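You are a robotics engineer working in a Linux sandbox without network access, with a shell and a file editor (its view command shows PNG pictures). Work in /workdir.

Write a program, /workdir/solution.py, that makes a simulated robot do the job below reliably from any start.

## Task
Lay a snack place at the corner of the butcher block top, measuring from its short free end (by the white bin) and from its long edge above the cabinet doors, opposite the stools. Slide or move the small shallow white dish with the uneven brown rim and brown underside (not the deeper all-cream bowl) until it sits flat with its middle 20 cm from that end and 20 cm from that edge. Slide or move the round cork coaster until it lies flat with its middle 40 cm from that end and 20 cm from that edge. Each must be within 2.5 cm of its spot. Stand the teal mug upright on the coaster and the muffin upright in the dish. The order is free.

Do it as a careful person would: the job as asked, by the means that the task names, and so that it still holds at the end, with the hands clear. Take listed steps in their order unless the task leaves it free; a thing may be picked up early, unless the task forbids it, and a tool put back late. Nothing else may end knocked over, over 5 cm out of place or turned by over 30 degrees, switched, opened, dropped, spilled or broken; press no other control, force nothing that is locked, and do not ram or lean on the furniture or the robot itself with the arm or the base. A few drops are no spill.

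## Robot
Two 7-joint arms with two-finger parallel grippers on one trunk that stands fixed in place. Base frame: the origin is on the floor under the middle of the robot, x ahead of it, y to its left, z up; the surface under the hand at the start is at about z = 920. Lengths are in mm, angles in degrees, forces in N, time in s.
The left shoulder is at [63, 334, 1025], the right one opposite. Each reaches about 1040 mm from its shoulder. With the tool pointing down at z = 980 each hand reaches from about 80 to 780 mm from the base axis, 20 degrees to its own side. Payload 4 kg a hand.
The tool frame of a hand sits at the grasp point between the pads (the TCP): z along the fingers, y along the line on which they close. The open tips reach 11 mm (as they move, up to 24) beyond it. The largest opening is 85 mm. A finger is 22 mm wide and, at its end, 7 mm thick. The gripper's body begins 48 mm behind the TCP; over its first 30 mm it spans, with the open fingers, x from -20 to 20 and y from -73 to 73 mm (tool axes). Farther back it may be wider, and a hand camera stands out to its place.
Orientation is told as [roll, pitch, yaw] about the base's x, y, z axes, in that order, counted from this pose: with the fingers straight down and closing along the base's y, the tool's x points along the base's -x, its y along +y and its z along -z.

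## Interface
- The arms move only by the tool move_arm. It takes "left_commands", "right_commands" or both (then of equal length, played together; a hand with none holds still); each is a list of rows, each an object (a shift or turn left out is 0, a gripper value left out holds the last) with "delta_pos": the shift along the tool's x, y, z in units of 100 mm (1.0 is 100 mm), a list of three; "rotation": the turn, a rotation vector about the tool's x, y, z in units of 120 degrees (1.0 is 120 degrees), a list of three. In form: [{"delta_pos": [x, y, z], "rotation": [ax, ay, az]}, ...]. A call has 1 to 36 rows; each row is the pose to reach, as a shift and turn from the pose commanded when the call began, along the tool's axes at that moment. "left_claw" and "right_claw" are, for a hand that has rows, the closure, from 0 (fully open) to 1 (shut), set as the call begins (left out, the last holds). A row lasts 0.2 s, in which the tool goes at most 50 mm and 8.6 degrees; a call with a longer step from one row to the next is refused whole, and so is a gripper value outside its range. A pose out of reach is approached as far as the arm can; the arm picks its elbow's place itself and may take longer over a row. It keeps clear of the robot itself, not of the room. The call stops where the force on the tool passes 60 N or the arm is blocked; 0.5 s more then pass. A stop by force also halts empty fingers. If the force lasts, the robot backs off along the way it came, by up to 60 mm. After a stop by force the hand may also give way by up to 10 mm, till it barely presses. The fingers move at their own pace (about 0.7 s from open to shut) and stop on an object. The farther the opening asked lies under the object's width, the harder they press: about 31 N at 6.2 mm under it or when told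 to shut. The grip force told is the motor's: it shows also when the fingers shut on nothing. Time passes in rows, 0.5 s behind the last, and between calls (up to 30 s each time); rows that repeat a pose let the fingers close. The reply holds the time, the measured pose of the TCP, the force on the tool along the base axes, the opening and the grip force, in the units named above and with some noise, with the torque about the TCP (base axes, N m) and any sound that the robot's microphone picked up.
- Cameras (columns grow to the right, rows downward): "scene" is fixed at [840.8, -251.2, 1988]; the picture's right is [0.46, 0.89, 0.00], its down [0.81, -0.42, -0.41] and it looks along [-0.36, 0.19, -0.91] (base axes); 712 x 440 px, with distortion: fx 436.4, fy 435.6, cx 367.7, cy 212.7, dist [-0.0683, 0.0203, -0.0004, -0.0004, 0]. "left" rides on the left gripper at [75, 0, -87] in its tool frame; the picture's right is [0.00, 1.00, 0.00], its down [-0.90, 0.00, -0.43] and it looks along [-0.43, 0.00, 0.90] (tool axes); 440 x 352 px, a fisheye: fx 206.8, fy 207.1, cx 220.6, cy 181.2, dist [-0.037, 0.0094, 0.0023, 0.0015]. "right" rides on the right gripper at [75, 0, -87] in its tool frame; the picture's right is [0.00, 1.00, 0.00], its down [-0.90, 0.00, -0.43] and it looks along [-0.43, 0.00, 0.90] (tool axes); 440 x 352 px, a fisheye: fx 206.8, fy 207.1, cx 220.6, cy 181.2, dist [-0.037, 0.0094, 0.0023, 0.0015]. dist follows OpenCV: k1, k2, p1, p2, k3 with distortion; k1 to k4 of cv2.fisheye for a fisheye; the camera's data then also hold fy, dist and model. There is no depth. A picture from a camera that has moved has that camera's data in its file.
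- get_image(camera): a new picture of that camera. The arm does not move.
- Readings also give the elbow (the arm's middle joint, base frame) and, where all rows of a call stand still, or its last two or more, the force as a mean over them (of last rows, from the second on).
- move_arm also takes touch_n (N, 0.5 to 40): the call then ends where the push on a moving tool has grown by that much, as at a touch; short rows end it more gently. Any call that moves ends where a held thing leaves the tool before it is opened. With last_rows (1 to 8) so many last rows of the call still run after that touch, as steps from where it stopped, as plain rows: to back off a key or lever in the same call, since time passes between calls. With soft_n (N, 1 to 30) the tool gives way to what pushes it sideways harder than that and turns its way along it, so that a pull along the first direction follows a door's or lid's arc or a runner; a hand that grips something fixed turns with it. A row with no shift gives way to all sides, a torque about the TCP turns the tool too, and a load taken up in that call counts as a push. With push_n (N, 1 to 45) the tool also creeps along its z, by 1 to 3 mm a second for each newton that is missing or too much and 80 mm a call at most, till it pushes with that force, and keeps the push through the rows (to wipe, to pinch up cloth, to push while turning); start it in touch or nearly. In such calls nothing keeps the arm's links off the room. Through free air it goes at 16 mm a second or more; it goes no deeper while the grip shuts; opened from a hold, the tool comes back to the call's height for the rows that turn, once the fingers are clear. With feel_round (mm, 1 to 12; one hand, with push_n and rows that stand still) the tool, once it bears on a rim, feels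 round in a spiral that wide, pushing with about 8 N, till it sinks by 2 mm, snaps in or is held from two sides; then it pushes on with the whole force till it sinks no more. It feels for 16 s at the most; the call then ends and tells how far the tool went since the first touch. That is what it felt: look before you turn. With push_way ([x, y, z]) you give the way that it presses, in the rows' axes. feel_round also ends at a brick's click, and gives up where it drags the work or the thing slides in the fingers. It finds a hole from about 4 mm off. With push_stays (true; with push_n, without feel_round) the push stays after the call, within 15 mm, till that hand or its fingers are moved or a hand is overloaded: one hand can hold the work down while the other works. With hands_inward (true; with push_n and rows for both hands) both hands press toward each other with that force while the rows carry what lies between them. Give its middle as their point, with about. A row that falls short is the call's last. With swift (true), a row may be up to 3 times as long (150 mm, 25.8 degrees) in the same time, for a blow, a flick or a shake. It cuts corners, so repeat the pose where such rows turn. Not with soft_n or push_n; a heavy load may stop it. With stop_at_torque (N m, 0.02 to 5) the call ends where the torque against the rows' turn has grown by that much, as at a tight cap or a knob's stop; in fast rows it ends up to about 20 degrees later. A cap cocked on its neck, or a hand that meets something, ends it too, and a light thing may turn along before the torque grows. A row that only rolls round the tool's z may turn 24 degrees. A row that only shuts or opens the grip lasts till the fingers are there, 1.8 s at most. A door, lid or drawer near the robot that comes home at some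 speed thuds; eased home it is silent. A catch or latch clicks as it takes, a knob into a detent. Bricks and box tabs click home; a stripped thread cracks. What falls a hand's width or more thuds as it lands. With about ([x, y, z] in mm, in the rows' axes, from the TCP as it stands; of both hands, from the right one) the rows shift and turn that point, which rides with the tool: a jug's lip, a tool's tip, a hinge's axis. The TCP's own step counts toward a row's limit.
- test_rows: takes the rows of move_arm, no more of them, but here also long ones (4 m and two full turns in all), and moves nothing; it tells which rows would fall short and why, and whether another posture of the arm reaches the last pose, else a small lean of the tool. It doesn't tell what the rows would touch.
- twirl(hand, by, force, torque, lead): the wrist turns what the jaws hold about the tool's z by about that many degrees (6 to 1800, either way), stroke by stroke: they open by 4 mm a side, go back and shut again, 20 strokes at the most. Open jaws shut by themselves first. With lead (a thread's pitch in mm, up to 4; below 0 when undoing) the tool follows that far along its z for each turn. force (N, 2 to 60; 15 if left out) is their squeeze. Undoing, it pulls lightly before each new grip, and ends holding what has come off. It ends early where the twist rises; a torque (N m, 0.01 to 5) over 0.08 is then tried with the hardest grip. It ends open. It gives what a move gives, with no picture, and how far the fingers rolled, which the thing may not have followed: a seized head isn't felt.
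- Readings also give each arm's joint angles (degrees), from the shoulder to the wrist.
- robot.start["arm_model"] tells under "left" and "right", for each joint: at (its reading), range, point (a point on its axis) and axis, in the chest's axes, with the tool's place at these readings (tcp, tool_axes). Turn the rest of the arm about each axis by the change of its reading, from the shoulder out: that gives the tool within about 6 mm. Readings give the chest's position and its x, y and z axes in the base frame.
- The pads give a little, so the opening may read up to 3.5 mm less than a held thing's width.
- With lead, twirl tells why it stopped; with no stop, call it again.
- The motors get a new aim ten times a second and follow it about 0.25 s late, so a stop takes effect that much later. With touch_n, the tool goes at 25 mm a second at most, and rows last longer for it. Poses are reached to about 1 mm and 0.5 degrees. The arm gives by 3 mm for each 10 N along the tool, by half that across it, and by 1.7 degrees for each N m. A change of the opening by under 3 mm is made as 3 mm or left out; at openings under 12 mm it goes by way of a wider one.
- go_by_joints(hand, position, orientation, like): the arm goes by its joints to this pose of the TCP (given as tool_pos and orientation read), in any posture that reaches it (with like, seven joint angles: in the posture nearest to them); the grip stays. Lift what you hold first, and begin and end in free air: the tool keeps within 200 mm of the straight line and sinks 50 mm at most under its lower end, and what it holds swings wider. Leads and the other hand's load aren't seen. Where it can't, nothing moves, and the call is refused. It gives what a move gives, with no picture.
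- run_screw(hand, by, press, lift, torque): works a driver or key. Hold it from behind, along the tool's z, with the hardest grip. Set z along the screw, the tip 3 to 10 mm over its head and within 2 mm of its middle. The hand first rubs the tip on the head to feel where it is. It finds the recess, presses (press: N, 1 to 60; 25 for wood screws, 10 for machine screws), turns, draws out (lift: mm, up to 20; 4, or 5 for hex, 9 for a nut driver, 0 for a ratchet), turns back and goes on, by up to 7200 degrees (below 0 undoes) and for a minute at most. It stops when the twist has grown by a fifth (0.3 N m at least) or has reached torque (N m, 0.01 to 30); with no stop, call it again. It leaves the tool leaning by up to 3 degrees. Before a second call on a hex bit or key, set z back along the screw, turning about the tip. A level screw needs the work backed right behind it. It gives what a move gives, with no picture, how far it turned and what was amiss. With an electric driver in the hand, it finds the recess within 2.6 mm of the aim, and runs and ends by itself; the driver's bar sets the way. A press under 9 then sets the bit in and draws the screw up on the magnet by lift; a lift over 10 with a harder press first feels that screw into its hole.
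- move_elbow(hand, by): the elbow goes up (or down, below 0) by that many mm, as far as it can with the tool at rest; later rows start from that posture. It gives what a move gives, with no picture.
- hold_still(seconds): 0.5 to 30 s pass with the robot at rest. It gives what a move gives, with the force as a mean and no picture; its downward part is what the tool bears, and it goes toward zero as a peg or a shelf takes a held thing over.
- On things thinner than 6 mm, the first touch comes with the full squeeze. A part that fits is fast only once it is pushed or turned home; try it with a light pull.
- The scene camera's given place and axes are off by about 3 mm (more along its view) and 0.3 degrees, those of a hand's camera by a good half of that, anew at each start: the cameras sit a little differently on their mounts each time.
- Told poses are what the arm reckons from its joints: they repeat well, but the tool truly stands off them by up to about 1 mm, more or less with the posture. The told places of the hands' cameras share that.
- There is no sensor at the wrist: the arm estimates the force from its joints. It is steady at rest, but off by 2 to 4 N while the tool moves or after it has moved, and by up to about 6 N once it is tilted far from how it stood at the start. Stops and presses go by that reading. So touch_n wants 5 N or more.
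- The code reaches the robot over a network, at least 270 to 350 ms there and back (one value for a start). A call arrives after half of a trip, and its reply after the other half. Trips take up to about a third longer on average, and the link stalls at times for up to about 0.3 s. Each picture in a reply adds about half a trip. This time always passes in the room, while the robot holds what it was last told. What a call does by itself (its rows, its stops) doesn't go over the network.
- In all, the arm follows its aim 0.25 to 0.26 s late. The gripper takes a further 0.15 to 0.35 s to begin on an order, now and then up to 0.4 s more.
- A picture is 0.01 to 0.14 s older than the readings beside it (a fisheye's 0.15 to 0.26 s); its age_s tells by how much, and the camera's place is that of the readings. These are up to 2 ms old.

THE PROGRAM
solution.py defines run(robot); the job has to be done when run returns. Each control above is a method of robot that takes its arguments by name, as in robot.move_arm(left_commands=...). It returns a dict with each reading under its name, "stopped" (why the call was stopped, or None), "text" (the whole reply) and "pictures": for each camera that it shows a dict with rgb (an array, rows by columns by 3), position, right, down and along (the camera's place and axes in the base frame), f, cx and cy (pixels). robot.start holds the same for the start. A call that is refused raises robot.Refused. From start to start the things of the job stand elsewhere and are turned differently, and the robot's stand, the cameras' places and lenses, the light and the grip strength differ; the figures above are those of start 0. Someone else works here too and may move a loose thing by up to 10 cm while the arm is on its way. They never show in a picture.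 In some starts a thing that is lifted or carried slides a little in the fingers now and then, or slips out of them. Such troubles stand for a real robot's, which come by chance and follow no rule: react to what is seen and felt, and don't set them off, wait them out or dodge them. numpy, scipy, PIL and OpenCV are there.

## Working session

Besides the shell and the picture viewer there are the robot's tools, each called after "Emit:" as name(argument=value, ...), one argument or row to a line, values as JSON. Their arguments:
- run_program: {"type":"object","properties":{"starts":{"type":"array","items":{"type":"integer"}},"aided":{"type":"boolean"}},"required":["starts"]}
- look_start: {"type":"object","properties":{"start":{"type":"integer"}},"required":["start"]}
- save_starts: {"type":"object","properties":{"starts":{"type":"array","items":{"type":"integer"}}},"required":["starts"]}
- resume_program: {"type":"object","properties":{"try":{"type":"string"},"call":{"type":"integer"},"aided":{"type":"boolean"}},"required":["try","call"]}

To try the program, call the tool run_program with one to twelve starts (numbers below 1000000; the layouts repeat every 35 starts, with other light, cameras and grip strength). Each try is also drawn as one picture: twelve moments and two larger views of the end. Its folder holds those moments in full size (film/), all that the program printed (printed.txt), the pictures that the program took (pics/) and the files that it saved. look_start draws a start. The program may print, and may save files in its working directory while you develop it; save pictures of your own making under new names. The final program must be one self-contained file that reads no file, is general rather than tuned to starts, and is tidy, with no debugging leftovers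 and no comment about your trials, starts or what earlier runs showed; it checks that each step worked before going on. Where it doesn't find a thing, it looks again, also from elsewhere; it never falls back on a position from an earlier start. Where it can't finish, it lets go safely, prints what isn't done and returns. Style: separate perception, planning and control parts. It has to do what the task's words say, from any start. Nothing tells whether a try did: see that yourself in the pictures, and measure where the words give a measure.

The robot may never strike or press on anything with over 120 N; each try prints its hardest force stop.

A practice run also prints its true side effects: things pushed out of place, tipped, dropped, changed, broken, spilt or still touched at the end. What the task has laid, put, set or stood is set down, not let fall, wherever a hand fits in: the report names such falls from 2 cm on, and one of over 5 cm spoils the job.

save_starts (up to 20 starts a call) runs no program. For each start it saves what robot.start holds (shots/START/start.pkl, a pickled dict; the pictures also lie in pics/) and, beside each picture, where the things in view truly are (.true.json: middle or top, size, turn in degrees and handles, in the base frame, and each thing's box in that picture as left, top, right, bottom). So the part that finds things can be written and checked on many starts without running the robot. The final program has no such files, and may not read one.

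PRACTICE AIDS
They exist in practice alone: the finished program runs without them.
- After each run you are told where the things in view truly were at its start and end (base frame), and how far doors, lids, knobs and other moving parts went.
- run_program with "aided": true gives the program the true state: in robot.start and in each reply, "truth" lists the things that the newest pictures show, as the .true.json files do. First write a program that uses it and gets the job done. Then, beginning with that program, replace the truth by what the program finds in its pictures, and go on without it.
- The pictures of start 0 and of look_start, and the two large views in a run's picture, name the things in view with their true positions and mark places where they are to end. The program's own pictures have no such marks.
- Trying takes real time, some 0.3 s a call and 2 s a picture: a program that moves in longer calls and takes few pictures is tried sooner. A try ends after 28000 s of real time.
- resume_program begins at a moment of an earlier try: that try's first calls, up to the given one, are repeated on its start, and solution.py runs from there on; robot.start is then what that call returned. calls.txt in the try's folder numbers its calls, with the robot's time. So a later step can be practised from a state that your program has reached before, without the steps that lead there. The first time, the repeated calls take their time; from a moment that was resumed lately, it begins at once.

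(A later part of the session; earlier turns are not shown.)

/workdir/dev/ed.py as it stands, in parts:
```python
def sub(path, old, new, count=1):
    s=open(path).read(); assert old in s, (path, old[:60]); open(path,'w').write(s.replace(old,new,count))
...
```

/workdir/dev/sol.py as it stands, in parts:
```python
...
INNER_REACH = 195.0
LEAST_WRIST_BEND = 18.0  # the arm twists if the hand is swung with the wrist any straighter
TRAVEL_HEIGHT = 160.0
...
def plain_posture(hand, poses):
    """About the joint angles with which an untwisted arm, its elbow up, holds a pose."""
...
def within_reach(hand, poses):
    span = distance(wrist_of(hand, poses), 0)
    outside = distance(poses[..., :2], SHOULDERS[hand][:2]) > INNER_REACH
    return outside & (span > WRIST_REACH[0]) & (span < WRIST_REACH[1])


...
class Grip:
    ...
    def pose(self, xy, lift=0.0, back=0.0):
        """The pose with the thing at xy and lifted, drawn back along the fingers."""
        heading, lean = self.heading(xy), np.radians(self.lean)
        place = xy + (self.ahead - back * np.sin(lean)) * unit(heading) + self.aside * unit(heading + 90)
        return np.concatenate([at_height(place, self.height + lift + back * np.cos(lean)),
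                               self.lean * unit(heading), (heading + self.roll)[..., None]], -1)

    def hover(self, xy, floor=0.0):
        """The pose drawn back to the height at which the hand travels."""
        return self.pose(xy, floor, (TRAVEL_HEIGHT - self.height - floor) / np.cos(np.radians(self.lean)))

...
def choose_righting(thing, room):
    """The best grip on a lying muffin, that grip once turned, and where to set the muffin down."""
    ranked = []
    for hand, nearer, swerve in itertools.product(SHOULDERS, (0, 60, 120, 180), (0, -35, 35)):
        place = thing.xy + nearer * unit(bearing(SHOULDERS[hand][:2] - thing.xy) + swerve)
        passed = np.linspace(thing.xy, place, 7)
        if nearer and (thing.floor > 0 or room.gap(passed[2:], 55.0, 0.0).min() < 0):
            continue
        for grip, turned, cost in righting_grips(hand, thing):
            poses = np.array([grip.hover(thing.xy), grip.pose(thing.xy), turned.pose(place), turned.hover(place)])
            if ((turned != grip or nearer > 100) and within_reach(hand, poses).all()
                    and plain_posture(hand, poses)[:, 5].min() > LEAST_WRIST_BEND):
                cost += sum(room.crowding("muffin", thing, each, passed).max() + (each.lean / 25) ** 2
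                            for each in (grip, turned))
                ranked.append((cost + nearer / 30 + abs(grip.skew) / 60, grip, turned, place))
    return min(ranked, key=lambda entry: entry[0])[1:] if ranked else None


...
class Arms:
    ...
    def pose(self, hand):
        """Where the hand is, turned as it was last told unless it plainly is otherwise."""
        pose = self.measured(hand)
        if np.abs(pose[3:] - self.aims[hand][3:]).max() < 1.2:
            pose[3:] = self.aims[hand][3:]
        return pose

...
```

```bash
cd /workdir; cat src/e_job.py
```

```text
# ======================================================================================
# The job
# ======================================================================================

MAX_ROUNDS = 20
LAST_LOOK = {"dish": 60.0, "muffin": 60.0, "coaster": 35.0, "mug": 55.0}  # short of the grip
WAITING_DISTANCE = 145.0  # from the middle of a base, where a carried thing is still clear of it
GOAL_WORDS = {"dish": "the dish on its spot", "muffin": "the muffin upright in the dish",
              "coaster": "the coaster on its spot", "mug": "the mug upright on the coaster"}


class Lookout:
    """Keeps track of where the top and the things are, and points the cameras to find out."""

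    def __init__(self, arms):
        self.arms = arms
        self.top = self.grid = self.clutter = None
        self.things, self.hints = {}, {}

    def look_at(self, xy, height, **options):
        hand, pose = look_pose(xy, height, **options)
        self.arms.travel(hand, pose)
        return self.arms.view(hand)

    def find_top(self, scene):
        """Measure the corner from close by till two views agree; search the edge if need be."""
        shoulder = SHOULDERS["left"][:2]
        guess = fit_top(scene, shoulder + [200, 50], 350.0, 5.0)[0].corner
        corners = [guess]
        for left in (100, 300, -100, 200, 0, 400):
            view = self.look_at(Top(guess, 0.0).place(150, 130), 0.0, back=260.0)
            top, shown = fit_top(view, guess, 160.0, 2.0)
            if shown < 70:
                guess = shoulder + [200, left]
            elif distance(top.corner, corners).min() < 25:
                return top
            else:
                guess = top.corner
                corners.append(guess)
        raise Setback("the corner of the top wasn't found")

    def locate(self, name, guesses):
        """Find a thing with a hand's camera: at the guesses, or else anywhere on the top."""
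        sweep = [self.top.place(end, edge) for edge in (170, 470) for end in (200, 480, 760, 1040)]
        self.things.pop(name, None)
        for guess in [*guesses, *sweep]:
            view = self.look_at(guess, SHAPES[name].ring_height)
            thing = sight(name, view, guess, 220, self.things)
            if thing and distance(thing.xy, guess) > 50:
                view = self.look_at(thing.xy, SHAPES[name].ring_height)
            thing = thing and sight(name, view, thing.xy, 30, self.things)
            if thing:
                self.things[name] = thing
                return

    def lose(self, name, near):
        """Forget where a thing is, except that it should be near a place."""
        del self.things[name]
        self.hints[name] = near

    def covered(self, name):
        """Whether this is the coaster with the mug on it."""
        return name == "coaster" and "mug" in self.things and self.things["mug"].floor > 0

    def unmoved(self, name, found):
        """Whether the scene camera's candidates bear out where a thing is known to be."""
        if name not in self.things:
            return False
        gaps = [(score, distance(xy, self.things[name].xy)) for score, xy in found]
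        if self.covered(name):
            return not any(score > 0.65 and gap > 25 for score, gap in gaps)
        return any(score > 0.3 and gap < 25 for score, gap in gaps)

    def survey(self):
        """Look over the whole top, and closely at each thing that isn't where it was known to be."""
        self.arms.park()
        scene = self.arms.view("scene")
        self.top = self.top or self.find_top(scene)
        corners = np.array([self.top.place(end, edge) for end in (-80, 1250) for edge in (-80, 800)])
        grid = Grid(corners.min(0), corners.max(0), 2.0)
        for name in ("dish", "muffin", "mug", "coaster"):
            found = candidates(name, scene, grid, self.top.inset(grid.xy) > 0)[:2]
            if not self.unmoved(name, found):
                last = self.things[name].xy if name in self.things else self.hints.get(name)
                known = [] if last is None else [(0.5, last)]
                self.locate(name, [xy for _, xy in sorted(found + known, key=lambda guess: -guess[0])])
        self.settle()
        self.grid = Grid(corners.min(0), corners.max(0), 4.0)
        self.clutter = clutter_in(scene, self.grid, self.top, self.things)

    def settle(self):
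        """Work out anew which things stand on their bases."""
        for name, thing in self.things.items():
            self.things[name] = replace(thing, floor=floor_under(name, thing.xy, self.things))

    def inspect(self):
        """Measure every thing again from close by."""
        for name in list(self.things):
            if not self.covered(name):
                self.locate(name, [self.things[name].xy])
        self.settle()

    def confirm(self, name, view):
        """Refine a thing's place from a view; it has to stand about as it was taken to."""
        old = self.things.pop(name)
        new = sight(name, view, old.xy, 16, self.things)
        if new is None or new.lying:
            raise Setback(f"the {name} is no longer where it was seen")
        if name == "muffin" and abs(wrapped(new.turn - old.turn)) > 15:
            self.things[name] = new
            raise Setback("the muffin is turned otherwise than it seemed")
        self.things[name] = replace(new, turn=old.turn)
        return self.things[name]

    def confirm_base(self, load, view):
        """See that the base is still there, by the view of the hand that carries its load."""
        base = BASE_OF[load]
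        near, others = self.things[base].xy, {k: v for k, v in self.things.items() if k != load}
        if sight(base, view, near, 15, others):
            return
        scene = self.arms.view("scene")
        if not sight(base, scene, near, 25, others) and any(
                sight(base, each, near, 130, others) for each in (view, scene)):
            del self.things[base]
            raise Setback(f"the {base} is no longer where it was seen")

    def room(self, *leave_out):
        things = {name: thing for name, thing in self.things.items() if name not in leave_out}
        return Room(self.top, self.grid, self.clutter, things)


class Move:
    """Takes one thing to a goal with one grip."""

    def __init__(self, arms, lookout, name, goal, grip, room):
        self.arms, self.lookout = arms, lookout
        self.name, self.goal, self.grip, self.room = name, goal, grip, room
        self.hand, self.thing = grip.hand, lookout.things[name]
        self.touched = False
        self.let_go_at = None

    def run(self):
        self.arms.travel(self.hand, self.grip.hover(self.thing.xy, self.thing.floor), self.grip.opening)
        try:
            self.handle()
        finally:
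            self.let_go_at = self.arms.measured(self.hand)[:2]
            self.arms.stay(self.hand, opening=self.grip.opening)
            self.arms.withdraw(self.hand)

    def handle(self):
        self.close_in()
        route, _ = find_route(self.name, self.thing, self.grip, self.goal, self.room)
        self.touched = True
        self.take()
        self.bring(route)

    def close_in(self):
        """Look at the thing from the hover and again from just short of the grip."""
        for back in (LAST_LOOK[self.name], LAST_LOOK[self.name] - 8):
            self.thing = self.lookout.confirm(self.name, self.arms.view(self.hand))
            self.arms.go(self.hand, self.grip.pose(self.thing.xy, self.thing.floor, back), 20)

    def reach_in(self):
        pose = self.grip.pose(self.thing.xy, self.thing.floor)
        self.arms.follow(self.hand, pose, 10, touch_n=8)
        if distance(self.arms.measured(self.hand)[:3], pose[:3]) > 6:
            raise Setback(f"the fingers met something on their way to the {self.name}")

    def take(self):
        """Shut the fingers on a wall of the thing."""
        self.reach_in()
        self.arms.stay(self.hand, opening=self.grip.closed)
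        if not self.holds():
            raise Setback(f"the fingers didn't get the {self.name}'s wall")

    def holds(self):
        return 2.5 < self.arms.width(self.hand) < 14

    def bring(self, route, step=22, **options):
        """Slide the thing along the route, the hand staying at the height at which it is."""
        poses = self.grip.pose(route[1:])
        poses[:, 2] = self.arms.measured(self.hand)[2]
        self.arms.go(self.hand, poses, step, **options)


class Drag(Move):
    """Presses the fingertips on a flat thing and draws it along."""

    def push(self):
        down = tool_axes(self.grip.pose(self.thing.xy)).T @ [0.0, 0.0, -1.0]
        return {"push_n": 10, "push_way": down.tolist()}

    def take(self):
        self.arms.go(self.hand, self.grip.pose(self.thing.xy, 12.0), 10)
        if not self.arms.follow(self.hand, self.grip.pose(self.thing.xy, -5.0), 3, touch_n=6):
            raise Setback(f"the fingertips didn't meet the {self.name}")
        self.arms.stay(self.hand, 6, **self.push())

    def bring(self, route):
        super().bring(route, 18, **self.push())
        self.arms.follow(self.hand, self.arms.pose(self.hand) + 15 * UP, 8)


class Carry(Move):
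    """Carries a thing low over the top, a little higher where it crosses the rim of its base."""

    def bring(self, route):
        start, end = self.thing.floor, floor_under(self.name, self.goal, self.lookout.things)
        low = start + CARRY_LIFT[self.name]
        high = low if start == end else RIM_LIFT[self.name]
        try:
            self.haul(route[:1], low, 8)
            self.check_hold()
            if end > start:
                route = self.approach_base(route, low)
            if high > low:
                self.haul(route[:1], high, 14)
                self.check_hold()
        except Setback:
            self.set_down(start)
            raise
        self.haul(route[1:], high, 26)
        self.set_down(end)

    def approach_base(self, route, lift):
        """Go till just short of the base and look at it; returns the way that is left."""
        last = max(np.argmax(distance(route, self.goal) < WAITING_DISTANCE) - 1, 0)
        self.haul(route[:last + 1], lift, 26)
        self.lookout.confirm_base(self.name, self.check_hold())
        return np.linspace(route[last], self.goal, 8)

    def haul(self, places, lift, step):
        """Take the thing through places, going on after a stop if it is still held."""
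        poses = self.grip.pose(places, lift)
        for _ in range(4):
            self.arms.follow(self.hand, poses, step)
            if not self.holds():
                raise Setback(f"the {self.name} slipped out of the fingers")
            gaps = distance(poses[:, :3], self.arms.measured(self.hand)[:3])
            if gaps[-1] < 4:
                return
            poses = poses[min(gaps.argmin() + 1, len(poses) - 1):]
        raise Setback(f"the {self.name} couldn't be taken along its way")

    def check_hold(self):
        """See that the thing sits in the fingers as it should; returns the hand's view."""
        return self.arms.view(self.hand)

    def resting_pose(self, floor):
        pose = self.arms.pose(self.hand)
        pose[2] = TOP_Z + self.grip.height + floor
        return pose

    def set_down(self, floor):
        """Lower the thing till it meets what lies at the height `floor`."""
        rest = self.resting_pose(floor)
        for _ in range(2):
            if self.holds() and self.arms.pose(self.hand)[2] > rest[2] + 3:
                self.arms.follow(self.hand, rest - 12 * UP, 2.5, touch_n=5)


class GentleCarry(Carry):
    """Carries a soft thing, held just hard enough to bear it and watched for slipping."""

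    first_view = None

    def take(self):
        self.reach_in()
        self.close_to(self.grip.closed)
        if self.arms.squeeze(self.hand) < 1.3:
            self.close_to(self.grip.closed - 3.2)
        if self.arms.squeeze(self.hand) < 0.8:
            raise Setback(f"the fingers didn't get the {self.name}")
        self.first_view = self.arms.view(self.hand)

    def close_to(self, opening):
        """Close the fingers, and wait till the thing has settled between them."""
        self.arms.stay(self.hand, opening=opening)
        for _ in range(6):
            before = self.arms.squeeze(self.hand)
            if not self.arms.stay(self.hand, 2) and abs(self.arms.squeeze(self.hand) - before) < 1:
                return

    def slip(self, view):
        top = at_height(self.thing.xy, self.thing.floor + SHAPES[self.name].height - 5)
        return shift_in_hand(self.first_view, view, top)

    def holds(self):
        """So light a grip is hard to feel; in doubt, the camera tells."""
        return self.arms.squeeze(self.hand) > 1.1 or self.slip(self.arms.view(self.hand)) < 15

    def check_hold(self):
        view = self.arms.view(self.hand)
        if self.slip(view) > 6:
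            raise Setback(f"the {self.name} shifted in the fingers")
        return view

    def set_down(self, floor):
        """It is too soft to be felt landing, so it is lowered by measure, less what it slipped."""
        if self.holds():
            rest = self.resting_pose(floor + min(self.slip(self.arms.view(self.hand)), 10.0))
            for _ in range(3):
                if not (self.arms.follow(self.hand, rest, 8) and self.holds()):
                    return


class Righting(GentleCarry):
    """Stands a lying muffin up by a turn of the wrist."""

    def __init__(self, arms, lookout, grip, turned, place):
        super().__init__(arms, lookout, "muffin", place, grip, None)
        self.turned = turned

    def handle(self):
        xy, floor = self.thing.xy, self.thing.floor
        self.arms.go(self.hand, self.grip.pose(xy, floor, LAST_LOOK[self.name]), 20)
        self.touched = True
        self.reach_in()
        self.close_by_feel()
        self.arms.follow(self.hand, self.grip.pose(xy, floor + self.turned.height - self.grip.height + 12), 8)
        self.arms.follow(self.hand, self.turned.pose(self.goal, floor + 12), 14)
        self.arms.follow(self.hand, self.arms.pose(self.hand) - 11 * UP, 4)

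    def close_by_feel(self):
        """Its width across isn't known, so the fingers close in small steps till they hold."""
        for opening in np.arange(75.0, 59.0, -3.1):
            self.close_to(opening)
            if self.arms.squeeze(self.hand) > 1.6:
                return
        raise Setback("the fingers didn't get the lying muffin")


MOVES = {"dish": Move, "coaster": Drag, "mug": Carry, "muffin": GentleCarry}


class Job:
    """Sees to one thing after another, always going on from what the cameras show."""

    def __init__(self, robot):
        self.arms = Arms(robot)
        self.lookout = Lookout(self.arms)
        self.failed_ways = {name: [] for name in MOVES}

    def unmet(self):
        top = self.lookout.top
        return unmet_goals(top, self.lookout.things) if top else list(GOAL_WORDS)

    def run(self):
        """Look, see to the next thing that is out of place, and so on till all is checked."""
        checked = False
        for _ in range(MAX_ROUNDS):
            try:
                self.lookout.survey()
                if self.advance():
                    checked = False
                elif checked:
                    return
                else:
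                    self.lookout.inspect()
                    checked = True
            except Setback as setback:
                print(f"Looking afresh: {setback}.")
                checked = False

    def advance(self):
        """Make the next move; False if there is none that can be made."""
        things, top = self.lookout.things, self.lookout.top
        unmet = self.unmet()
        for name in unmet:
            if name not in things or BASE_OF.get(name) in unmet:
                continue
            goal = things[BASE_OF[name]].xy if name in BASE_OF else top.place(*SPOTS[name])
            blocker = in_the_way(name, goal, things) if name in SPOTS else None
            if blocker:
                name, goal = blocker, free_place(blocker, things[blocker].xy, self.lookout.room(blocker))
            move = self.plan_righting() if things[name].lying else self.plan_move(name, goal)
            if move:
                self.carry_out(move)
                return True
        return False

    def plan_move(self, name, goal):
        """A move of a thing to a goal, or toward it if no one grip reaches both places."""
        thing = self.lookout.things[name]
        on_base = thing.floor > 0 or floor_under(name, goal, self.lookout.things) > 0
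        room = self.lookout.room(name, BASE_OF[name] if on_base else None)
        grip = choose_grip(name, thing, goal, room, self.failed_ways[name])
        if grip is None:
            room = self.lookout.room(name)
            goal = free_place(name, (thing.xy + goal) / 2, room)
            grip = choose_grip(name, thing, goal, room, self.failed_ways[name])
        return grip and MOVES[name](self.arms, self.lookout, name, goal, grip, room)

    def plan_righting(self):
        thing = self.lookout.things["muffin"]
        plan = choose_righting(thing, self.lookout.room("muffin", "dish" if thing.floor > 0 else None))
        return plan and Righting(self.arms, self.lookout, *plan)

    def carry_out(self, move):
        """Make a move, then look where it has left the thing."""
        try:
            move.run()
        except Setback:
            if move.touched:
                self.failed_ways[move.name].append(move.grip.heading(move.thing.xy))
                self.lookout.lose(move.name, move.let_go_at)
            raise
        self.lookout.locate(move.name, [move.goal])


def run(robot):
    job = Job(robot)
    job.run()
    try:
        job.arms.park()
    except Setback as setback:
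        print(f"The hands aren't parked: {setback}.")
    unmet = job.unmet()
    print("Not done: " + "; ".join(GOAL_WORDS[name] for name in unmet) + "." if unmet
          else "The snack place is laid.")
```

```bash
cd /workdir; cat src/b_perc.py; cat dev/wrap.py; cat dev/build.sh; cat dev/ed.py
```

```text
# ======================================================================================
# Perception
# ======================================================================================

class Grid:
    """A level raster; its rows run along the base's x and its columns along y."""

    def __init__(self, low, high, step):
        self.low, self.step = np.asarray(low, float), step
        axes = [np.arange(a, b + step / 2, step) for a, b in zip(low, high)]
        self.xy = np.stack(np.meshgrid(*axes, indexing="ij"), -1)
        self.shape = self.xy.shape[:2]

    @classmethod
    def around(cls, centre, reach, step):
        return cls(np.asarray(centre) - reach, np.asarray(centre) + reach, step)

    def cell(self, xy):
        index = np.rint((np.asarray(xy) - self.low) / self.step).astype(int)
        index = np.clip(index, 0, np.array(self.shape) - 1)
        return index[..., 0], index[..., 1]


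def chroma(rgb):
    """Log ratios red/green and blue/green, and log brightness."""
    logs = np.log(rgb + 4.0)
    return np.stack([logs[..., 0] - logs[..., 1], logs[..., 2] - logs[..., 1], logs[..., 1]], -1)


class Colours:
    """What a view shows at a 2-D array of points, classed relative to the wood's colour."""

    def __init__(self, rgb, seen, wood):
        self.rgb = rgb
        self.red, self.blue, self.light = np.moveaxis(chroma(rgb) - wood, -1, 0)
        self.teal = seen & (self.red < -0.45) & (self.blue - self.red > 0.95) & (rgb[..., 1] > 35)
        self.teal &= rgb[..., 1] > 1.06 * rgb[..., 0]
        self.grey = seen & (self.blue > 0.27) & ~self.teal
        self.white = self.grey & (self.light > 0.0)
        self.yellow = seen & (self.red + self.blue < -0.22) & (self.red < -0.11) & ~self.teal
        self.wood = seen & (self.blue < 0.24) & (self.red > -0.33) & ~self.yellow
        self.seen = seen


class View:
    """A picture with its camera; for a hand's camera, also the opening of the fingers."""

    def __init__(self, picture, opening=None):
        self.opening = opening
        self.rgb = np.asarray(picture["rgb"], np.float32)
        self.position = np.asarray(picture["position"], float)
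        self.axes = np.array([picture[k] for k in ("right", "down", "along")], float)
        self.focal = np.array([picture["f"], picture.get("fy", picture["f"])], float)
        self.centre = np.array([picture["cx"], picture["cy"]], float)
        self.dist = np.asarray(picture.get("dist", np.zeros(5)), float)
        self.fisheye = picture.get("model") == "fisheye"
        tones = chroma(self.rgb[::2, ::2]).reshape(-1, 3)
        warm = (tones[:, 0] > 0.12) & (tones[:, 1] < -0.33)
        self.wood = np.median(tones[warm] if warm.any() else tones, axis=0)

    def project(self, points):
        """Pixels of points, and whether each lies in the usable field."""
        x, y, z = np.moveaxis((points - self.position) @ self.axes.T, -1, 0)
        off_axis = np.arctan2(np.hypot(x, y), z)
        clear = True if self.opening is None else ~self.behind_fingers(x, y, z)
        if self.fisheye:
            bent = off_axis * np.polyval([*self.dist[3::-1], 1.0], off_axis ** 2)
            plane = np.stack([x, y], -1) * (bent / np.maximum(np.hypot(x, y), 1e-9))[..., None]
        else:
            k1, k2, p1, p2, k3 = self.dist
            x, y = x / np.maximum(z, 1.0), y / np.maximum(z, 1.0)
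            r2 = x * x + y * y
            gain = np.polyval([k3, k2, k1, 1.0], r2)
            plane = np.stack([x * gain + 2 * p1 * x * y + p2 * (r2 + 2 * x * x),
                              y * gain + 2 * p2 * x * y + p1 * (r2 + 2 * y * y)], -1)
        pixels = self.centre + self.focal * plane
        size = np.array(self.rgb.shape[1::-1])
        inside = ((pixels > 1) & (pixels < size - 2)).all(-1) & (off_axis < np.radians(60))
        if self.fisheye:
            inside &= distance(pixels, self.centre) < 0.48 * size[0]
        return pixels.astype(np.float32), inside & clear

    def behind_fingers(self, x, y, z):
        """Whether rays, given in the camera's axes, cross the gripper's plane where it is solid."""
        length = 75.0 / np.maximum(0.9 * y + 0.43 * z, 1e-6)
        aside, ahead = np.abs(x) * length, (0.9 * z - 0.43 * y) * length - 87.0
        half = self.opening / 2
        finger = (aside > 0.92 * half - 1) & (aside < 1.17 * half + 16 + 0.9 * np.maximum(8 - ahead, 0))
        return (finger & (ahead < 48 - 0.3 * half)) | (ahead < -40)

    def colours(self, xy, height):
        pixels, seen = self.project(at_height(xy, height))
        rgb = cv2.remap(self.rgb, pixels, None, cv2.INTER_CUBIC, borderMode=cv2.BORDER_REPLICATE)
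        return Colours(np.clip(rgb, 0, 255), seen, self.wood)

    def grain(self, xy, height):
        """The size of a pixel at a place, in mm."""
        return float(distance(at_height(xy, height), self.position)) / self.focal[0]


def annulus(inner, outer, step):
    """A soft-edged ring kernel that sums to one, and the angle of each of its cells."""
    half = int(np.ceil(outer / step)) + 1
    x, y = np.mgrid[-half:half + 1, -half:half + 1] * step
    r = np.hypot(x, y)
    kernel = np.clip((outer - r) / step + 0.5, 0, 1) * np.clip((r - inner) / step + 0.5, 0, 1)
    return (kernel / kernel.sum()).astype(np.float32), np.arctan2(y, x).astype(np.float32)


def spread(field, kernel):
    return cv2.filter2D(field.astype(np.float32), -1, kernel, borderType=cv2.BORDER_CONSTANT)


def smooth(image, sigma):
    return cv2.GaussianBlur(image.astype(np.float32), (0, 0), sigma)


class Plan:
    """A view redrawn from straight above, true to scale at one height."""

    def __init__(self, view, grid, height, hidden=None):
        self.grid, self.colours = grid, view.colours(grid.xy, height)
        self.grain = view.grain(grid.xy.mean((0, 1)), height)
        seen = self.colours.seen if hidden is None else self.colours.seen & ~hidden
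        self.seen = ndimage.binary_erosion(seen, iterations=2)
        image = smooth(np.sqrt(self.colours.rgb), max(0.7, 0.4 * self.grain / grid.step))
        gx, gy = np.gradient(image, axis=(0, 1))
        floor = (0.12 * grid.step / self.grain) ** 2
        weight = self.seen / ((gx * gx + gy * gy).sum(-1) + floor)
        self.edge_cos = (gx * gx - gy * gy).sum(-1) * weight
        self.edge_sin = (2 * gx * gy).sum(-1) * weight

    def share(self, field, inner, outer):
        """Mean of a field over the visible part of a ring about each cell."""
        kernel, _ = annulus(inner, outer, self.grid.step)
        return spread(field * self.seen, kernel) / np.maximum(spread(self.seen, kernel), 0.3)

    def scatter(self, field, radius):
        """Standard deviation of a field within a radius of each cell."""
        field = smooth(field, 2.4 / self.grid.step)
        variance = self.share(field * field, 0, radius) - self.share(field, 0, radius) ** 2
        return np.sqrt(np.maximum(variance, 0))

    def roundness(self, radius, width):
        """How well the edges follow a circle about each cell: 0 by chance, 1 at best."""
        kernel, angle = annulus(radius - width / 2, radius + width / 2, self.grid.step)
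        votes = (spread(self.edge_cos, kernel * np.cos(2 * angle))
                 + spread(self.edge_sin, kernel * np.sin(2 * angle)))
        return votes / np.maximum(spread(self.seen, kernel), 0.55)

    def specks(self):
        """Small dark spots on a warm ground, such as the chips of a muffin."""
        sigma = 2.6 / self.grid.step
        light = smooth(self.colours.light, sigma)
        gx, gy = np.gradient(light)
        (gxx, gxy), gyy = np.gradient(gx), np.gradient(gy, axis=1)
        weakest = ((gxx + gyy) / 2 - np.hypot((gxx - gyy) / 2, gxy)) * sigma ** 2
        warm = smooth(self.colours.blue, 3 * sigma) < 0.12
        return np.clip((weakest - 0.012) / 0.02, 0, 1) * warm


def dish_likeness(plan, radius, line):
    """White inside, ending at the brown rim; the deeper bowl is white to beyond that."""
    white = plan.colours.white
    return (plan.roundness(radius, line + 3) * ramp(plan.share(white, 50, 62), 0.3, 0.7)
            * ramp(plan.share(white, radius + 1, radius + 5), 0.9, 0.25))


def coaster_likeness(plan, radius, line):
    """A disc of one even, wood-like colour."""
    tones = plan.colours
    return (plan.roundness(radius, line) * ramp(plan.share(tones.wood, 0, radius - 5), 0.5, 0.8)
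            * ramp(plan.share(plan.specks(), 0, 32), 0.03, 0.01)
            * ramp(plan.scatter(tones.red, radius - 8), 0.08, 0.04)
            * ramp(plan.share(tones.light, 0, radius - 8), -0.6, -0.3))


def mug_likeness(plan, radius, line):
    """A teal ring round a grey hollow."""
    tones = plan.colours
    return (plan.roundness(radius, line + 3)
            * ramp(plan.share(tones.teal, radius - 2, radius + 2), 0.03, 0.3)
            * ramp(plan.share(tones.teal, 0, radius - 8), 0.4, 0.1)
            * ramp(plan.share(tones.wood, 0, radius - 8), 0.9, 0.5))


def muffin_likeness(plan, radius, line):
    """A roundish golden patch with dark chips."""
    tones = plan.colours
    return (ramp(plan.share(plan.specks(), 0, 32), 0.0, 0.06)
            * (0.2 + plan.roundness(radius, line + 5))
            * ramp(plan.share(tones.blue, 0, radius - 10), 0.08, -0.06)
            * ramp(plan.share(tones.light, 0, radius - 10), -0.45, -0.15))


def cup_likeness(plan, radius, line):
    """A small, bright patch that is paler than all round it."""
    tones = plan.colours
    paler = plan.share(tones.blue, 0, radius) - plan.share(tones.blue, 2 * radius, 2 * radius + line + 6)
    return ramp(paler, 0.05, 0.6) * ramp(plan.share(tones.light, 0, radius - 8), 0.3, 0.6)


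LIKENESS = {"dish": dish_likeness, "coaster": coaster_likeness, "mug": mug_likeness,
            "muffin": muffin_likeness, "cup": cup_likeness}


def candidates(name, view, grid, allowed, floor=0.0, hidden=None):
    """Places where the named thing may be, as (score, xy), the best first."""
    shape = SHAPES[name]
    plan = Plan(view, grid, floor + shape.ring_height, hidden)
    score = LIKENESS[name](plan, shape.ring_radius, max(2.0, 1.3 * plan.grain))
    in_view = spread(plan.colours.seen, annulus(0, shape.radius, grid.step)[0])
    score *= ramp(in_view, 0.35, 0.6) if view.fisheye else ramp(in_view, 0.6, 0.95)
    peaks = (score == ndimage.maximum_filter(score, int(60 / grid.step))) & (score > 0.05) & allowed
    return sorted(zip(score[peaks], grid.xy[peaks]), key=lambda found: -found[0])


def in_line_with(view, points, height, xy, radius, top):
    """Which points at a height the view sees in line with an upright cylinder at xy."""
    eye = view.position
    covered = np.zeros(points.shape[:-1], bool)
    for level in np.linspace(0.0, top, 9):
        scale = (eye[2] - TOP_Z - level) / (eye[2] - TOP_Z - height)
        covered |= distance(eye[:2] + (points - eye[:2]) * scale, xy) < radius
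    return covered


def handle_bearing(view, xy, floor):
    """The way in which the handle of a mug at xy points, or None if it doesn't show."""
    mug, angles = SHAPES["mug"], np.arange(0.0, 360.0, 4.0)
    points = xy + np.arange(mug.radius + 7, HANDLE_REACH, 2.0)[None, :, None] * unit(angles)[:, None, :]
    votes = np.zeros(len(angles))
    for height in floor + np.array([0.75, 0.87]) * mug.height:
        body = in_line_with(view, points, height, xy, mug.radius + 3, floor + mug.height)
        votes += (view.colours(points, height).teal & ~body).mean(1) / 2
    votes = ndimage.gaussian_filter1d(votes, 1.5, mode="wrap")
    return float(angles[votes.argmax()]) if votes.max() > 0.2 else None


@dataclass(frozen=True)
class Thing:
    """Where a thing stands, on how high a floor, and how a mug or a muffin is turned.

    A lying muffin is placed by the middle of its cap and turned the way that its cap points.
    """
    xy: np.ndarray
    floor: float = 0.0
    turn: float = None
    lying: bool = False


def sampled(image, view, points):
    pixels, _ = view.project(points)
    return ndimage.map_coordinates(image, [pixels[..., 1], pixels[..., 0]], order=1)


def upright_muffin(view, near, floor):
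    """A muffin that stands near a place, by the pattern of its chips, or None."""
    light, grain = np.log(view.rgb[..., 0] + 8.0), view.grain(near, floor + 60)
    dark = np.clip((smooth(light, 4.0 / grain) - smooth(light, 1.2 / grain)) / 0.3, -0.15, 1)
    turns, places = np.arange(0.0, 360.0, 4.0), Grid.around(near, 10.0, 1.0).xy.reshape(-1, 2)
    x, y, z = MUFFIN_CHIPS.T
    pattern = x[:, None] * unit(turns)[:, None] + y[:, None] * unit(turns + 90)[:, None]
    score = sampled(dark, view, at_height(places[:, None, None] + pattern, floor + z)).mean(-1)
    score -= 0.001 * distance(places, near)[:, None] ** 2
    place, turn = np.unravel_index(score.argmax(), score.shape)
    return Thing(places[place], floor, float(turns[turn])) if score.max() > 0.55 else None


def cup_outline(margin):
    """The four sides of the muffin's paper cup, widened by a margin.

    The points are measured from the cup's middle: along its axis, across it, toward the eye.
    """
    arc, along = unit(np.linspace(35.0, 145.0, 7)), np.linspace(-14.0, 12.0, 7)
    ends = [np.column_stack([np.full(7, level), radius * arc])
            for level, radius in ((18.0 + margin, 30.0), (-18.0 - margin, 22.5))]
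    flanks = [np.column_stack([along, side * (26.2 + 0.21 * along + margin), np.zeros(7)]) for side in (1, -1)]
    return np.array(ends + flanks)


def lying_muffin(view, near, floor):
    """A muffin on its side, by the outline of its cup near a place, or None."""
    turns, places = np.arange(0.0, 360.0, 4.0), Grid.around(near, 21.0, 1.5).xy.reshape(-1, 2)
    level, rise = unit(LYING_SLOPE)
    height = floor + LYING_HEIGHT - CUP_TO_CAP * rise
    axis = np.column_stack([level * unit(turns), np.full(len(turns), rise)])
    across = np.cross(view.position - at_height(near, height), axis)
    across /= distance(across, 0)[:, None]
    frames = np.stack([axis, across, np.cross(axis, across)], 1)[:, None]
    blue, middles = smooth(chroma(view.rgb)[..., 1], 0.8), at_height(places, height)[:, None, None, None]
    inside, outside = (sampled(blue, view, middles + cup_outline(margin) @ frames) for margin in (-3, 3))
    score = ramp(inside - outside, 0.0, 0.3).mean(-1).prod(-1) ** 0.25
    weight = ramp(score, score.max() - 0.06, score.max())
    xy, turn = weight.sum(1) @ places / weight.sum(), float(bearing(weight.sum(0) @ unit(turns)))
    patch = Grid([-15.0, -15.0], [3.0, 15.0], 6.0).xy @ [unit(turn), unit(turn + 90)]
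    paper = view.colours(xy + patch, height + 21).light
    if score.max() < 0.62 or paper.mean() - 2 * paper.std() < 0.38:
        return None
    return Thing(xy + CUP_TO_CAP * level * unit(turn), floor, turn, lying=True)


def floor_under(name, xy, things):
    """The height of what the named thing would stand on at xy."""
    base = BASE_OF.get(name)
    if base in things and distance(xy, things[base].xy) < 48:
        return SHAPES[base].seat
    return 0.0


def sight(name, view, near, reach, things):
    """The named thing as a hand's view shows it within reach of a place, or None."""
    grid = Grid.around(near, reach + 90, 1.0 if reach < 150 else 2.0)
    hidden = None
    if name == "coaster" and "mug" in things:
        mug = SHAPES["mug"]
        hidden = in_line_with(view, grid.xy, SHAPES[name].height, things["mug"].xy,
                              mug.radius + 3, things["mug"].floor + mug.height)

    def places(kind, within, least):
        found = candidates(kind, view, grid, distance(grid.xy, near) < within,
                           floor_under(name, near, things), hidden)
        for score, xy in found[:3]:
            if score > least:
                yield xy, floor_under(name, xy, things)

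    if name == "muffin":
        upright = (upright_muffin(view, *place) for place in places(name, reach, 0.43))
        lying = (lying_muffin(view, *place) for place in places("cup", reach + CUP_TO_CAP, 0.3))
        return next(filter(None, upright), None) or next(filter(None, lying), None)
    for xy, floor in places(name, reach, 0.43):
        return Thing(xy, floor, handle_bearing(view, xy, floor) if name == "mug" else None)
    return None


def shift_in_hand(before, after, point):
    """How far a held, speckled thing with its top at `point` has moved between two hand views."""
    def texture(view):
        light = np.log(view.rgb.mean(-1) + 4.0)
        return np.clip(128 + 250 * (smooth(light, 1.0) - smooth(light, 8.0)), 0, 255).astype(np.uint8)

    middle, depth = before.project(point)[0], distance(point, before.position)
    grain = depth / before.focal[0]
    mask = cv2.circle(np.zeros(before.rgb.shape[:2], np.uint8), (int(middle[0]), int(middle[1])),
                      int(22 / grain), 255, -1)
    first, second = texture(before), texture(after)
    marks = cv2.goodFeaturesToTrack(first, 20, 0.02, 8, mask=mask)
    if marks is None or len(marks) < 4:
        return np.inf
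    moved = cv2.calcOpticalFlowPyrLK(first, second, marks, None, winSize=(21, 21), maxLevel=1)[0]
    fit, agree = cv2.estimateAffinePartial2D(marks - middle, moved - middle, ransacReprojThreshold=2.0)
    if fit is None or agree.mean() < 0.5:
        return np.inf
    sunk = depth * (1 / np.hypot(*fit[:, 0]) - 1)
    return float(np.hypot(sunk, grain * np.hypot(*fit[:, 2])))


@dataclass(frozen=True)
class Top:
    """The butcher block: its corner, and the bearing of its short end."""
    corner: np.ndarray
    turn: float

    def place(self, from_end, from_edge):
        return self.corner + from_edge * unit(self.turn) + from_end * unit(self.turn - 90)

    def inset(self, xy):
        """How far points lie inside the nearer of the two sides."""
        offset = np.asarray(xy) - self.corner
        return np.minimum(offset @ unit(self.turn), offset @ unit(self.turn - 90))


def side_line(tones, axis, band, count):
    """Of the first lines across an axis, the one that best parts grey from the wood after it.

    Returns its index and the number of cells along which it does so.
    """
    wood, grey, blue = (np.moveaxis(field, axis, 0).cumsum(0) / band
                        for field in (tones.wood, tones.grey, tones.blue))
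    line = np.arange(band, count)
    sharp = ramp(2 * blue[line] - blue[line - band] - blue[line + band], 0.05, 0.3)
    support = ((grey[line] - grey[line - band]) * (wood[line + band] - wood[line]) * sharp).sum(1)
    return line[support.argmax()], support.max()


def fit_top(view, near, reach, step):
    """The top whose corner lies within reach of `near`, and how long its weaker side shows."""
    along = np.arange(-reach, reach + 350.0, step)
    first, second = (axis[..., None] for axis in np.meshgrid(along, along, indexing="ij"))
    band, count = int(max(12.0 / step, 3)), int(2 * reach / step)
    fits = []
    for turn in np.arange(-12.0, 12.1, 0.5):
        points = near + first * unit(turn) + second * unit(turn - 90)
        tones = view.colours(points, 0.0)
        (row, edge), (column, end) = (side_line(tones, axis, band, count) for axis in (0, 1))
        corner = points[row:row + 2, column:column + 2].mean((0, 1))
        fits.append((edge + end, Top(corner, float(turn)), min(edge, end) * step))
    return max(fits, key=lambda fit: fit[0])[1:]


def clutter_in(view, grid, top, things):
    """Cells of the top that hold something other than the things; glare has no sharp edge."""
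    tones = view.colours(grid.xy, 0.0)
    sharp = ndimage.morphological_gradient(tones.blue, size=3) > 0.25
    taken = tones.yellow | tones.teal | (tones.grey & ndimage.binary_dilation(sharp, iterations=2))
    taken &= top.inset(grid.xy) > 25
    for name, thing in things.items():
        radius = HANDLE_REACH if name == "mug" else SHAPES[name].radius
        taken &= ~in_line_with(view, grid.xy, 0.0, thing.xy, radius + 12, thing.floor + SHAPES[name].height)
    patches, _ = ndimage.label(ndimage.binary_opening(taken, np.ones((2, 2))))
    return (patches > 0) & (np.bincount(patches.ravel())[patches] * grid.step ** 2 > 400)




# ---- practice logging only
import pickle as _pk
_run=run
def run(robot):
    np.set_printoptions(precision=1,suppress=True,linewidth=200)
    L=open('log.txt','w'); truth={}; snaps=[]; last={'t':0,'name':'muffin'}
    def log(*a): L.write(' '.join(map(str,a))+'\n'); L.flush()
    TN=dict(dish='game dish',coaster='coaster',mug='mug',muffin='muffin')
    def note(r):
        t=r.get('truth')
        for th in ((t['things'] if isinstance(t,dict) else t) if t else []): truth[th['name']]=th
    def txy(n):
        if TN[n] not in truth: return np.zeros(2)
        t=truth[TN[n]]; c=np.array(t['centre'][:2]); return c-19.5*unit(t['yaw']) if n=='mug' else c
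    note(robot.start)
    J=lambda r,h:[round(x) for x in r[h+'_joint angles']]
    class P:
        start=robot.start; Refused=robot.Refused; n=0
        def move_arm(s,**k):
            r=robot.move_arm(**k); note(r); s.n+=1; h='left' if 'left_commands' in k else 'right'
            cur=last.get('name'); t=truth.get(TN.get(cur),None)
            log(f"  #{s.n} t={r['time_s']} {h} rows={len(k[h+'_commands'])}",{a:(round(b,2) if isinstance(b,float) else b) for a,b in k.items() if 'commands' not in a and a!='push_way'},r[h+'_tool_pos'],'F',r[h+'_wrist_force'],'w',r[h+'_width'],r[h+'_finger_force'],'j3',J(r,h)[2],(f"| {cur} {txy(cur)} z{t['centre'][2]} tilt{t['tilt']} yaw{t['yaw']}" if t else ''),('STOP '+r['stopped'][:75]) if r['stopped'] else '',('SHORT '+r['text'][r['text'].index('out of reach')-30:][:150].replace('\n',' ')) if 'out of reach' in r['text'] else '', 'SOUND '+str(r.get('sound') or r.get('sounds')) if (r.get('sound') or r.get('sounds')) else '')
            last['w']=r[h+'_width']; return r
        def go_by_joints(s,**k):
            h=k['hand']; s.n+=1
            try: r=robot.go_by_joints(**k)
            except robot.Refused as e: log(f'  #{s.n} REFUSED',h,np.array(k['position']),np.array(k['like']),str(e)[:200]); raise
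            note(r); log(f"  #{s.n} t={r['time_s']} {h} joints",r[h+'_tool_pos'],'off',round(float(distance(r[h+'_tool_pos'],k['position'])),1),J(r,h),'like',[round(x) for x in k['like']],('STOP '+r['stopped'][:75]) if r['stopped'] else ''); return r
        def get_image(s,camera):
            r=robot.get_image(camera=camera); note(r); s.n+=1
            snaps.append(dict(tag=f"#{s.n} {last.get('name')}",cam=camera,pic=r['pictures'][camera],truth=dict(truth),opening=last.get('w'))); log(f'  #{s.n} picture',camera,len(snaps)-1); return r
    g=globals()
    def wrap(n,f):
        o=g[n]
        def w(*a,**k): r=o(*a,**k); f(r,*a,**k); return r
        g[n]=w
    wrap('candidates',lambda r,n,v,*a,**k: log('cand',n,[(round(float(s),2),(xy-txy(n)).round().tolist()) for s,xy in r[:3]]))
    wrap('sight',lambda r,n,*a: r and log('sight',n,r.xy,'err',r.xy-txy(n),'floor',r.floor,'lying' if r.lying else '','turn',r.turn,truth.get(TN[n],{}).get('yaw')))
    wrap('fit_top',lambda r,*a: log('top',r))
    wrap('shift_in_hand',lambda r,*a: log('SHIFT',round(r,1)))
    def gr(r,n,th,goal,*a): last['name']=n; log('GRIP',n,th.xy,goal,r and (r.hand,r.lean,r.skew,r.roll,r.aside,r.closed),'rel',r and th.turn is not None and round((th.turn-r.heading(th.xy))%360))
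    wrap('choose_grip',gr)
    import builtins
    g['print']=lambda *a:(log('PRINT',*a),builtins.print(*[str(x)[:110] for x in a]))
    try: _run(P())
    finally: _pk.dump(snaps,open('snaps.pkl','wb'))
cd /workdir; cat src/a_head.py src/b_perc.py src/c_plan.py src/d_ctrl.py src/e_job.py > solution.py; cp solution.py dev/sol.py
[ "$1" = dev ] && cat dev/wrap.py >> solution.py
python -m py_compile solution.py && wc -l solution.py
def sub(path, old, new, count=1):
    s=open(path).read(); assert old in s, (path, old[:60]); open(path,'w').write(s.replace(old,new,count))
def between(path, a, b, new):
    s=open(path).read(); i=s.index(a); j=s.index(b,i) if b else len(s); open(path,'w').write(s[:i]+new+s[j:])
H,P,C,D,E=('src/a_head.py','src/b_perc.py','src/c_plan.py','src/d_ctrl.py','src/e_job.py')
```

```bash
cd /workdir; python - <<'EOF'
import sys; sys.path.insert(0,'dev')
from ed import *
sub(C,'LEAST_WRIST_BEND = 18.0  # the arm twists if the hand is swung with the wrist any straighter',
      'WRIST_BEND = (18.0, 114.0)  # any straighter, and the arm twists as the hand is swung')
sub(C,'''            poses = np.array([grip.hover(thing.xy), grip.pose(thing.xy), turned.pose(place), turned.hover(place)])
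            if ((turned != grip or nearer > 100) and within_reach(hand, poses).all()
                    and plain_posture(hand, poses)[:, 5].min() > LEAST_WRIST_BEND):
''','''            poses = np.array([grip.hover(thing.xy), grip.pose(thing.xy),
                              turned.pose(place), turned.hover(place)])
            bend = plain_posture(hand, poses)[:, 5]
            easy = within_reach(hand, poses) & (bend > WRIST_BEND[0]) & (bend < WRIST_BEND[1])
            if easy.all() and (turned != grip or nearer > 100):
''')
EOF
bash dev/build.sh dev; cat dev/l3.py | head -40; timeout 500 python dev/l3.py | tail -20
```

```text
1407 solution.py
import sys; sys.path.insert(0,'dev'); from sol import *
top=Top(np.array([200.,700]),0.); grid=Grid([100,-900],[1100,800],8.); room=Room(top,grid,np.zeros(grid.shape,bool),{})
for xy in ([480,250],[560,150],[600,0],[650,100],[673,-139],[700,0],[760,-250],[800,0]):
    xy=np.array(xy,float); row=[]
    for t in range(0,360,30):
        p=choose_righting(Thing(xy,0,t,True),room)
        row.append('    -     ' if not p else f"{p[0].hand[0]}{p[0].lean:+3.0f}>{p[1].lean:+3.0f}/{distance(p[2],xy)/60:.0f}")
    print(xy,round(min(distance(xy,s[:2]) for s in SHOULDERS.values())),*row)
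[480. 250.] 425 l +0> +0/2 l-25>+30/0 l-35>+30/0 l+35>-30/0 l+35>-30/0 l+25>-30/2 l+25>-30/2 l+30>-25/0 l+35>-30/0 l-35>+30/0 l-30>+35/0 l +0> +0/2
[560. 150.] 530 l +0> +0/2 l-15>+40/0 l-35>+30/0 l+40>-25/0 l+35>-20/1 l+30>-25/3 l+30>-25/3 l+40>-25/1 l+35>-30/0 l-25>+40/0 l +0> +0/2 l +0> +0/2
[600.   0.] 632 l +5> +5/2 r +5> +5/2 r +5> +5/2 l+45>-20/2 l+35>-20/3 r+55>-10/1 l+40>-15/2 l+55>-10/1 r+35>-20/3 r+45>-20/2 l +5> +5/2 l +5> +5/2
[650. 100.] 632 l +5> +5/2 r+15>+15/2 r+20>+20/2 l+55>-10/1 l+40>-15/2 l +5> +5/2 r+45>-10/3 l+45>-20/2 r+20>+20/2 r+55>-10/3 l +5> +5/2 l +5> +5/2
[ 673. -139.] 640 r +5> +5/2 r +5> +5/2 r +5> +5/2 l+55> +0/3 r+35>-30/2 r+40>-25/3 r +5> +5/2 r +5> +5/2 r+40>-15/2 r+55>-10/1 l+25>+25/2 r+10>+10/2
[700.   0.] 719 l+20>+20/2 r+15>+15/2 r+20>+20/2 l+45>-20/3 l+45>-10/3 r+50>-15/3 l+20>+20/2 l+50>-15/3 r+45>-10/3 r+45>-20/3 l+20>+20/2 l+15>+15/2
[ 760. -250.] 702 r+15>+15/2 r+15>+15/2 r+20>+20/2     -      r+55>-10/2 r+45>-10/3 r+15>+15/2 r+15>+15/2 r+45>-20/3     -      r+40>+40/2 r+15>+15/2
[800.   0.] 809 l+30>+30/2 r+25>+25/2 r+35>+35/2     -      l+35>+35/2 r+60> +5/3 l+30>+30/2 l+60> +5/3 r+35>+35/2     -      l+35>+35/2 l+25>+25/2
```

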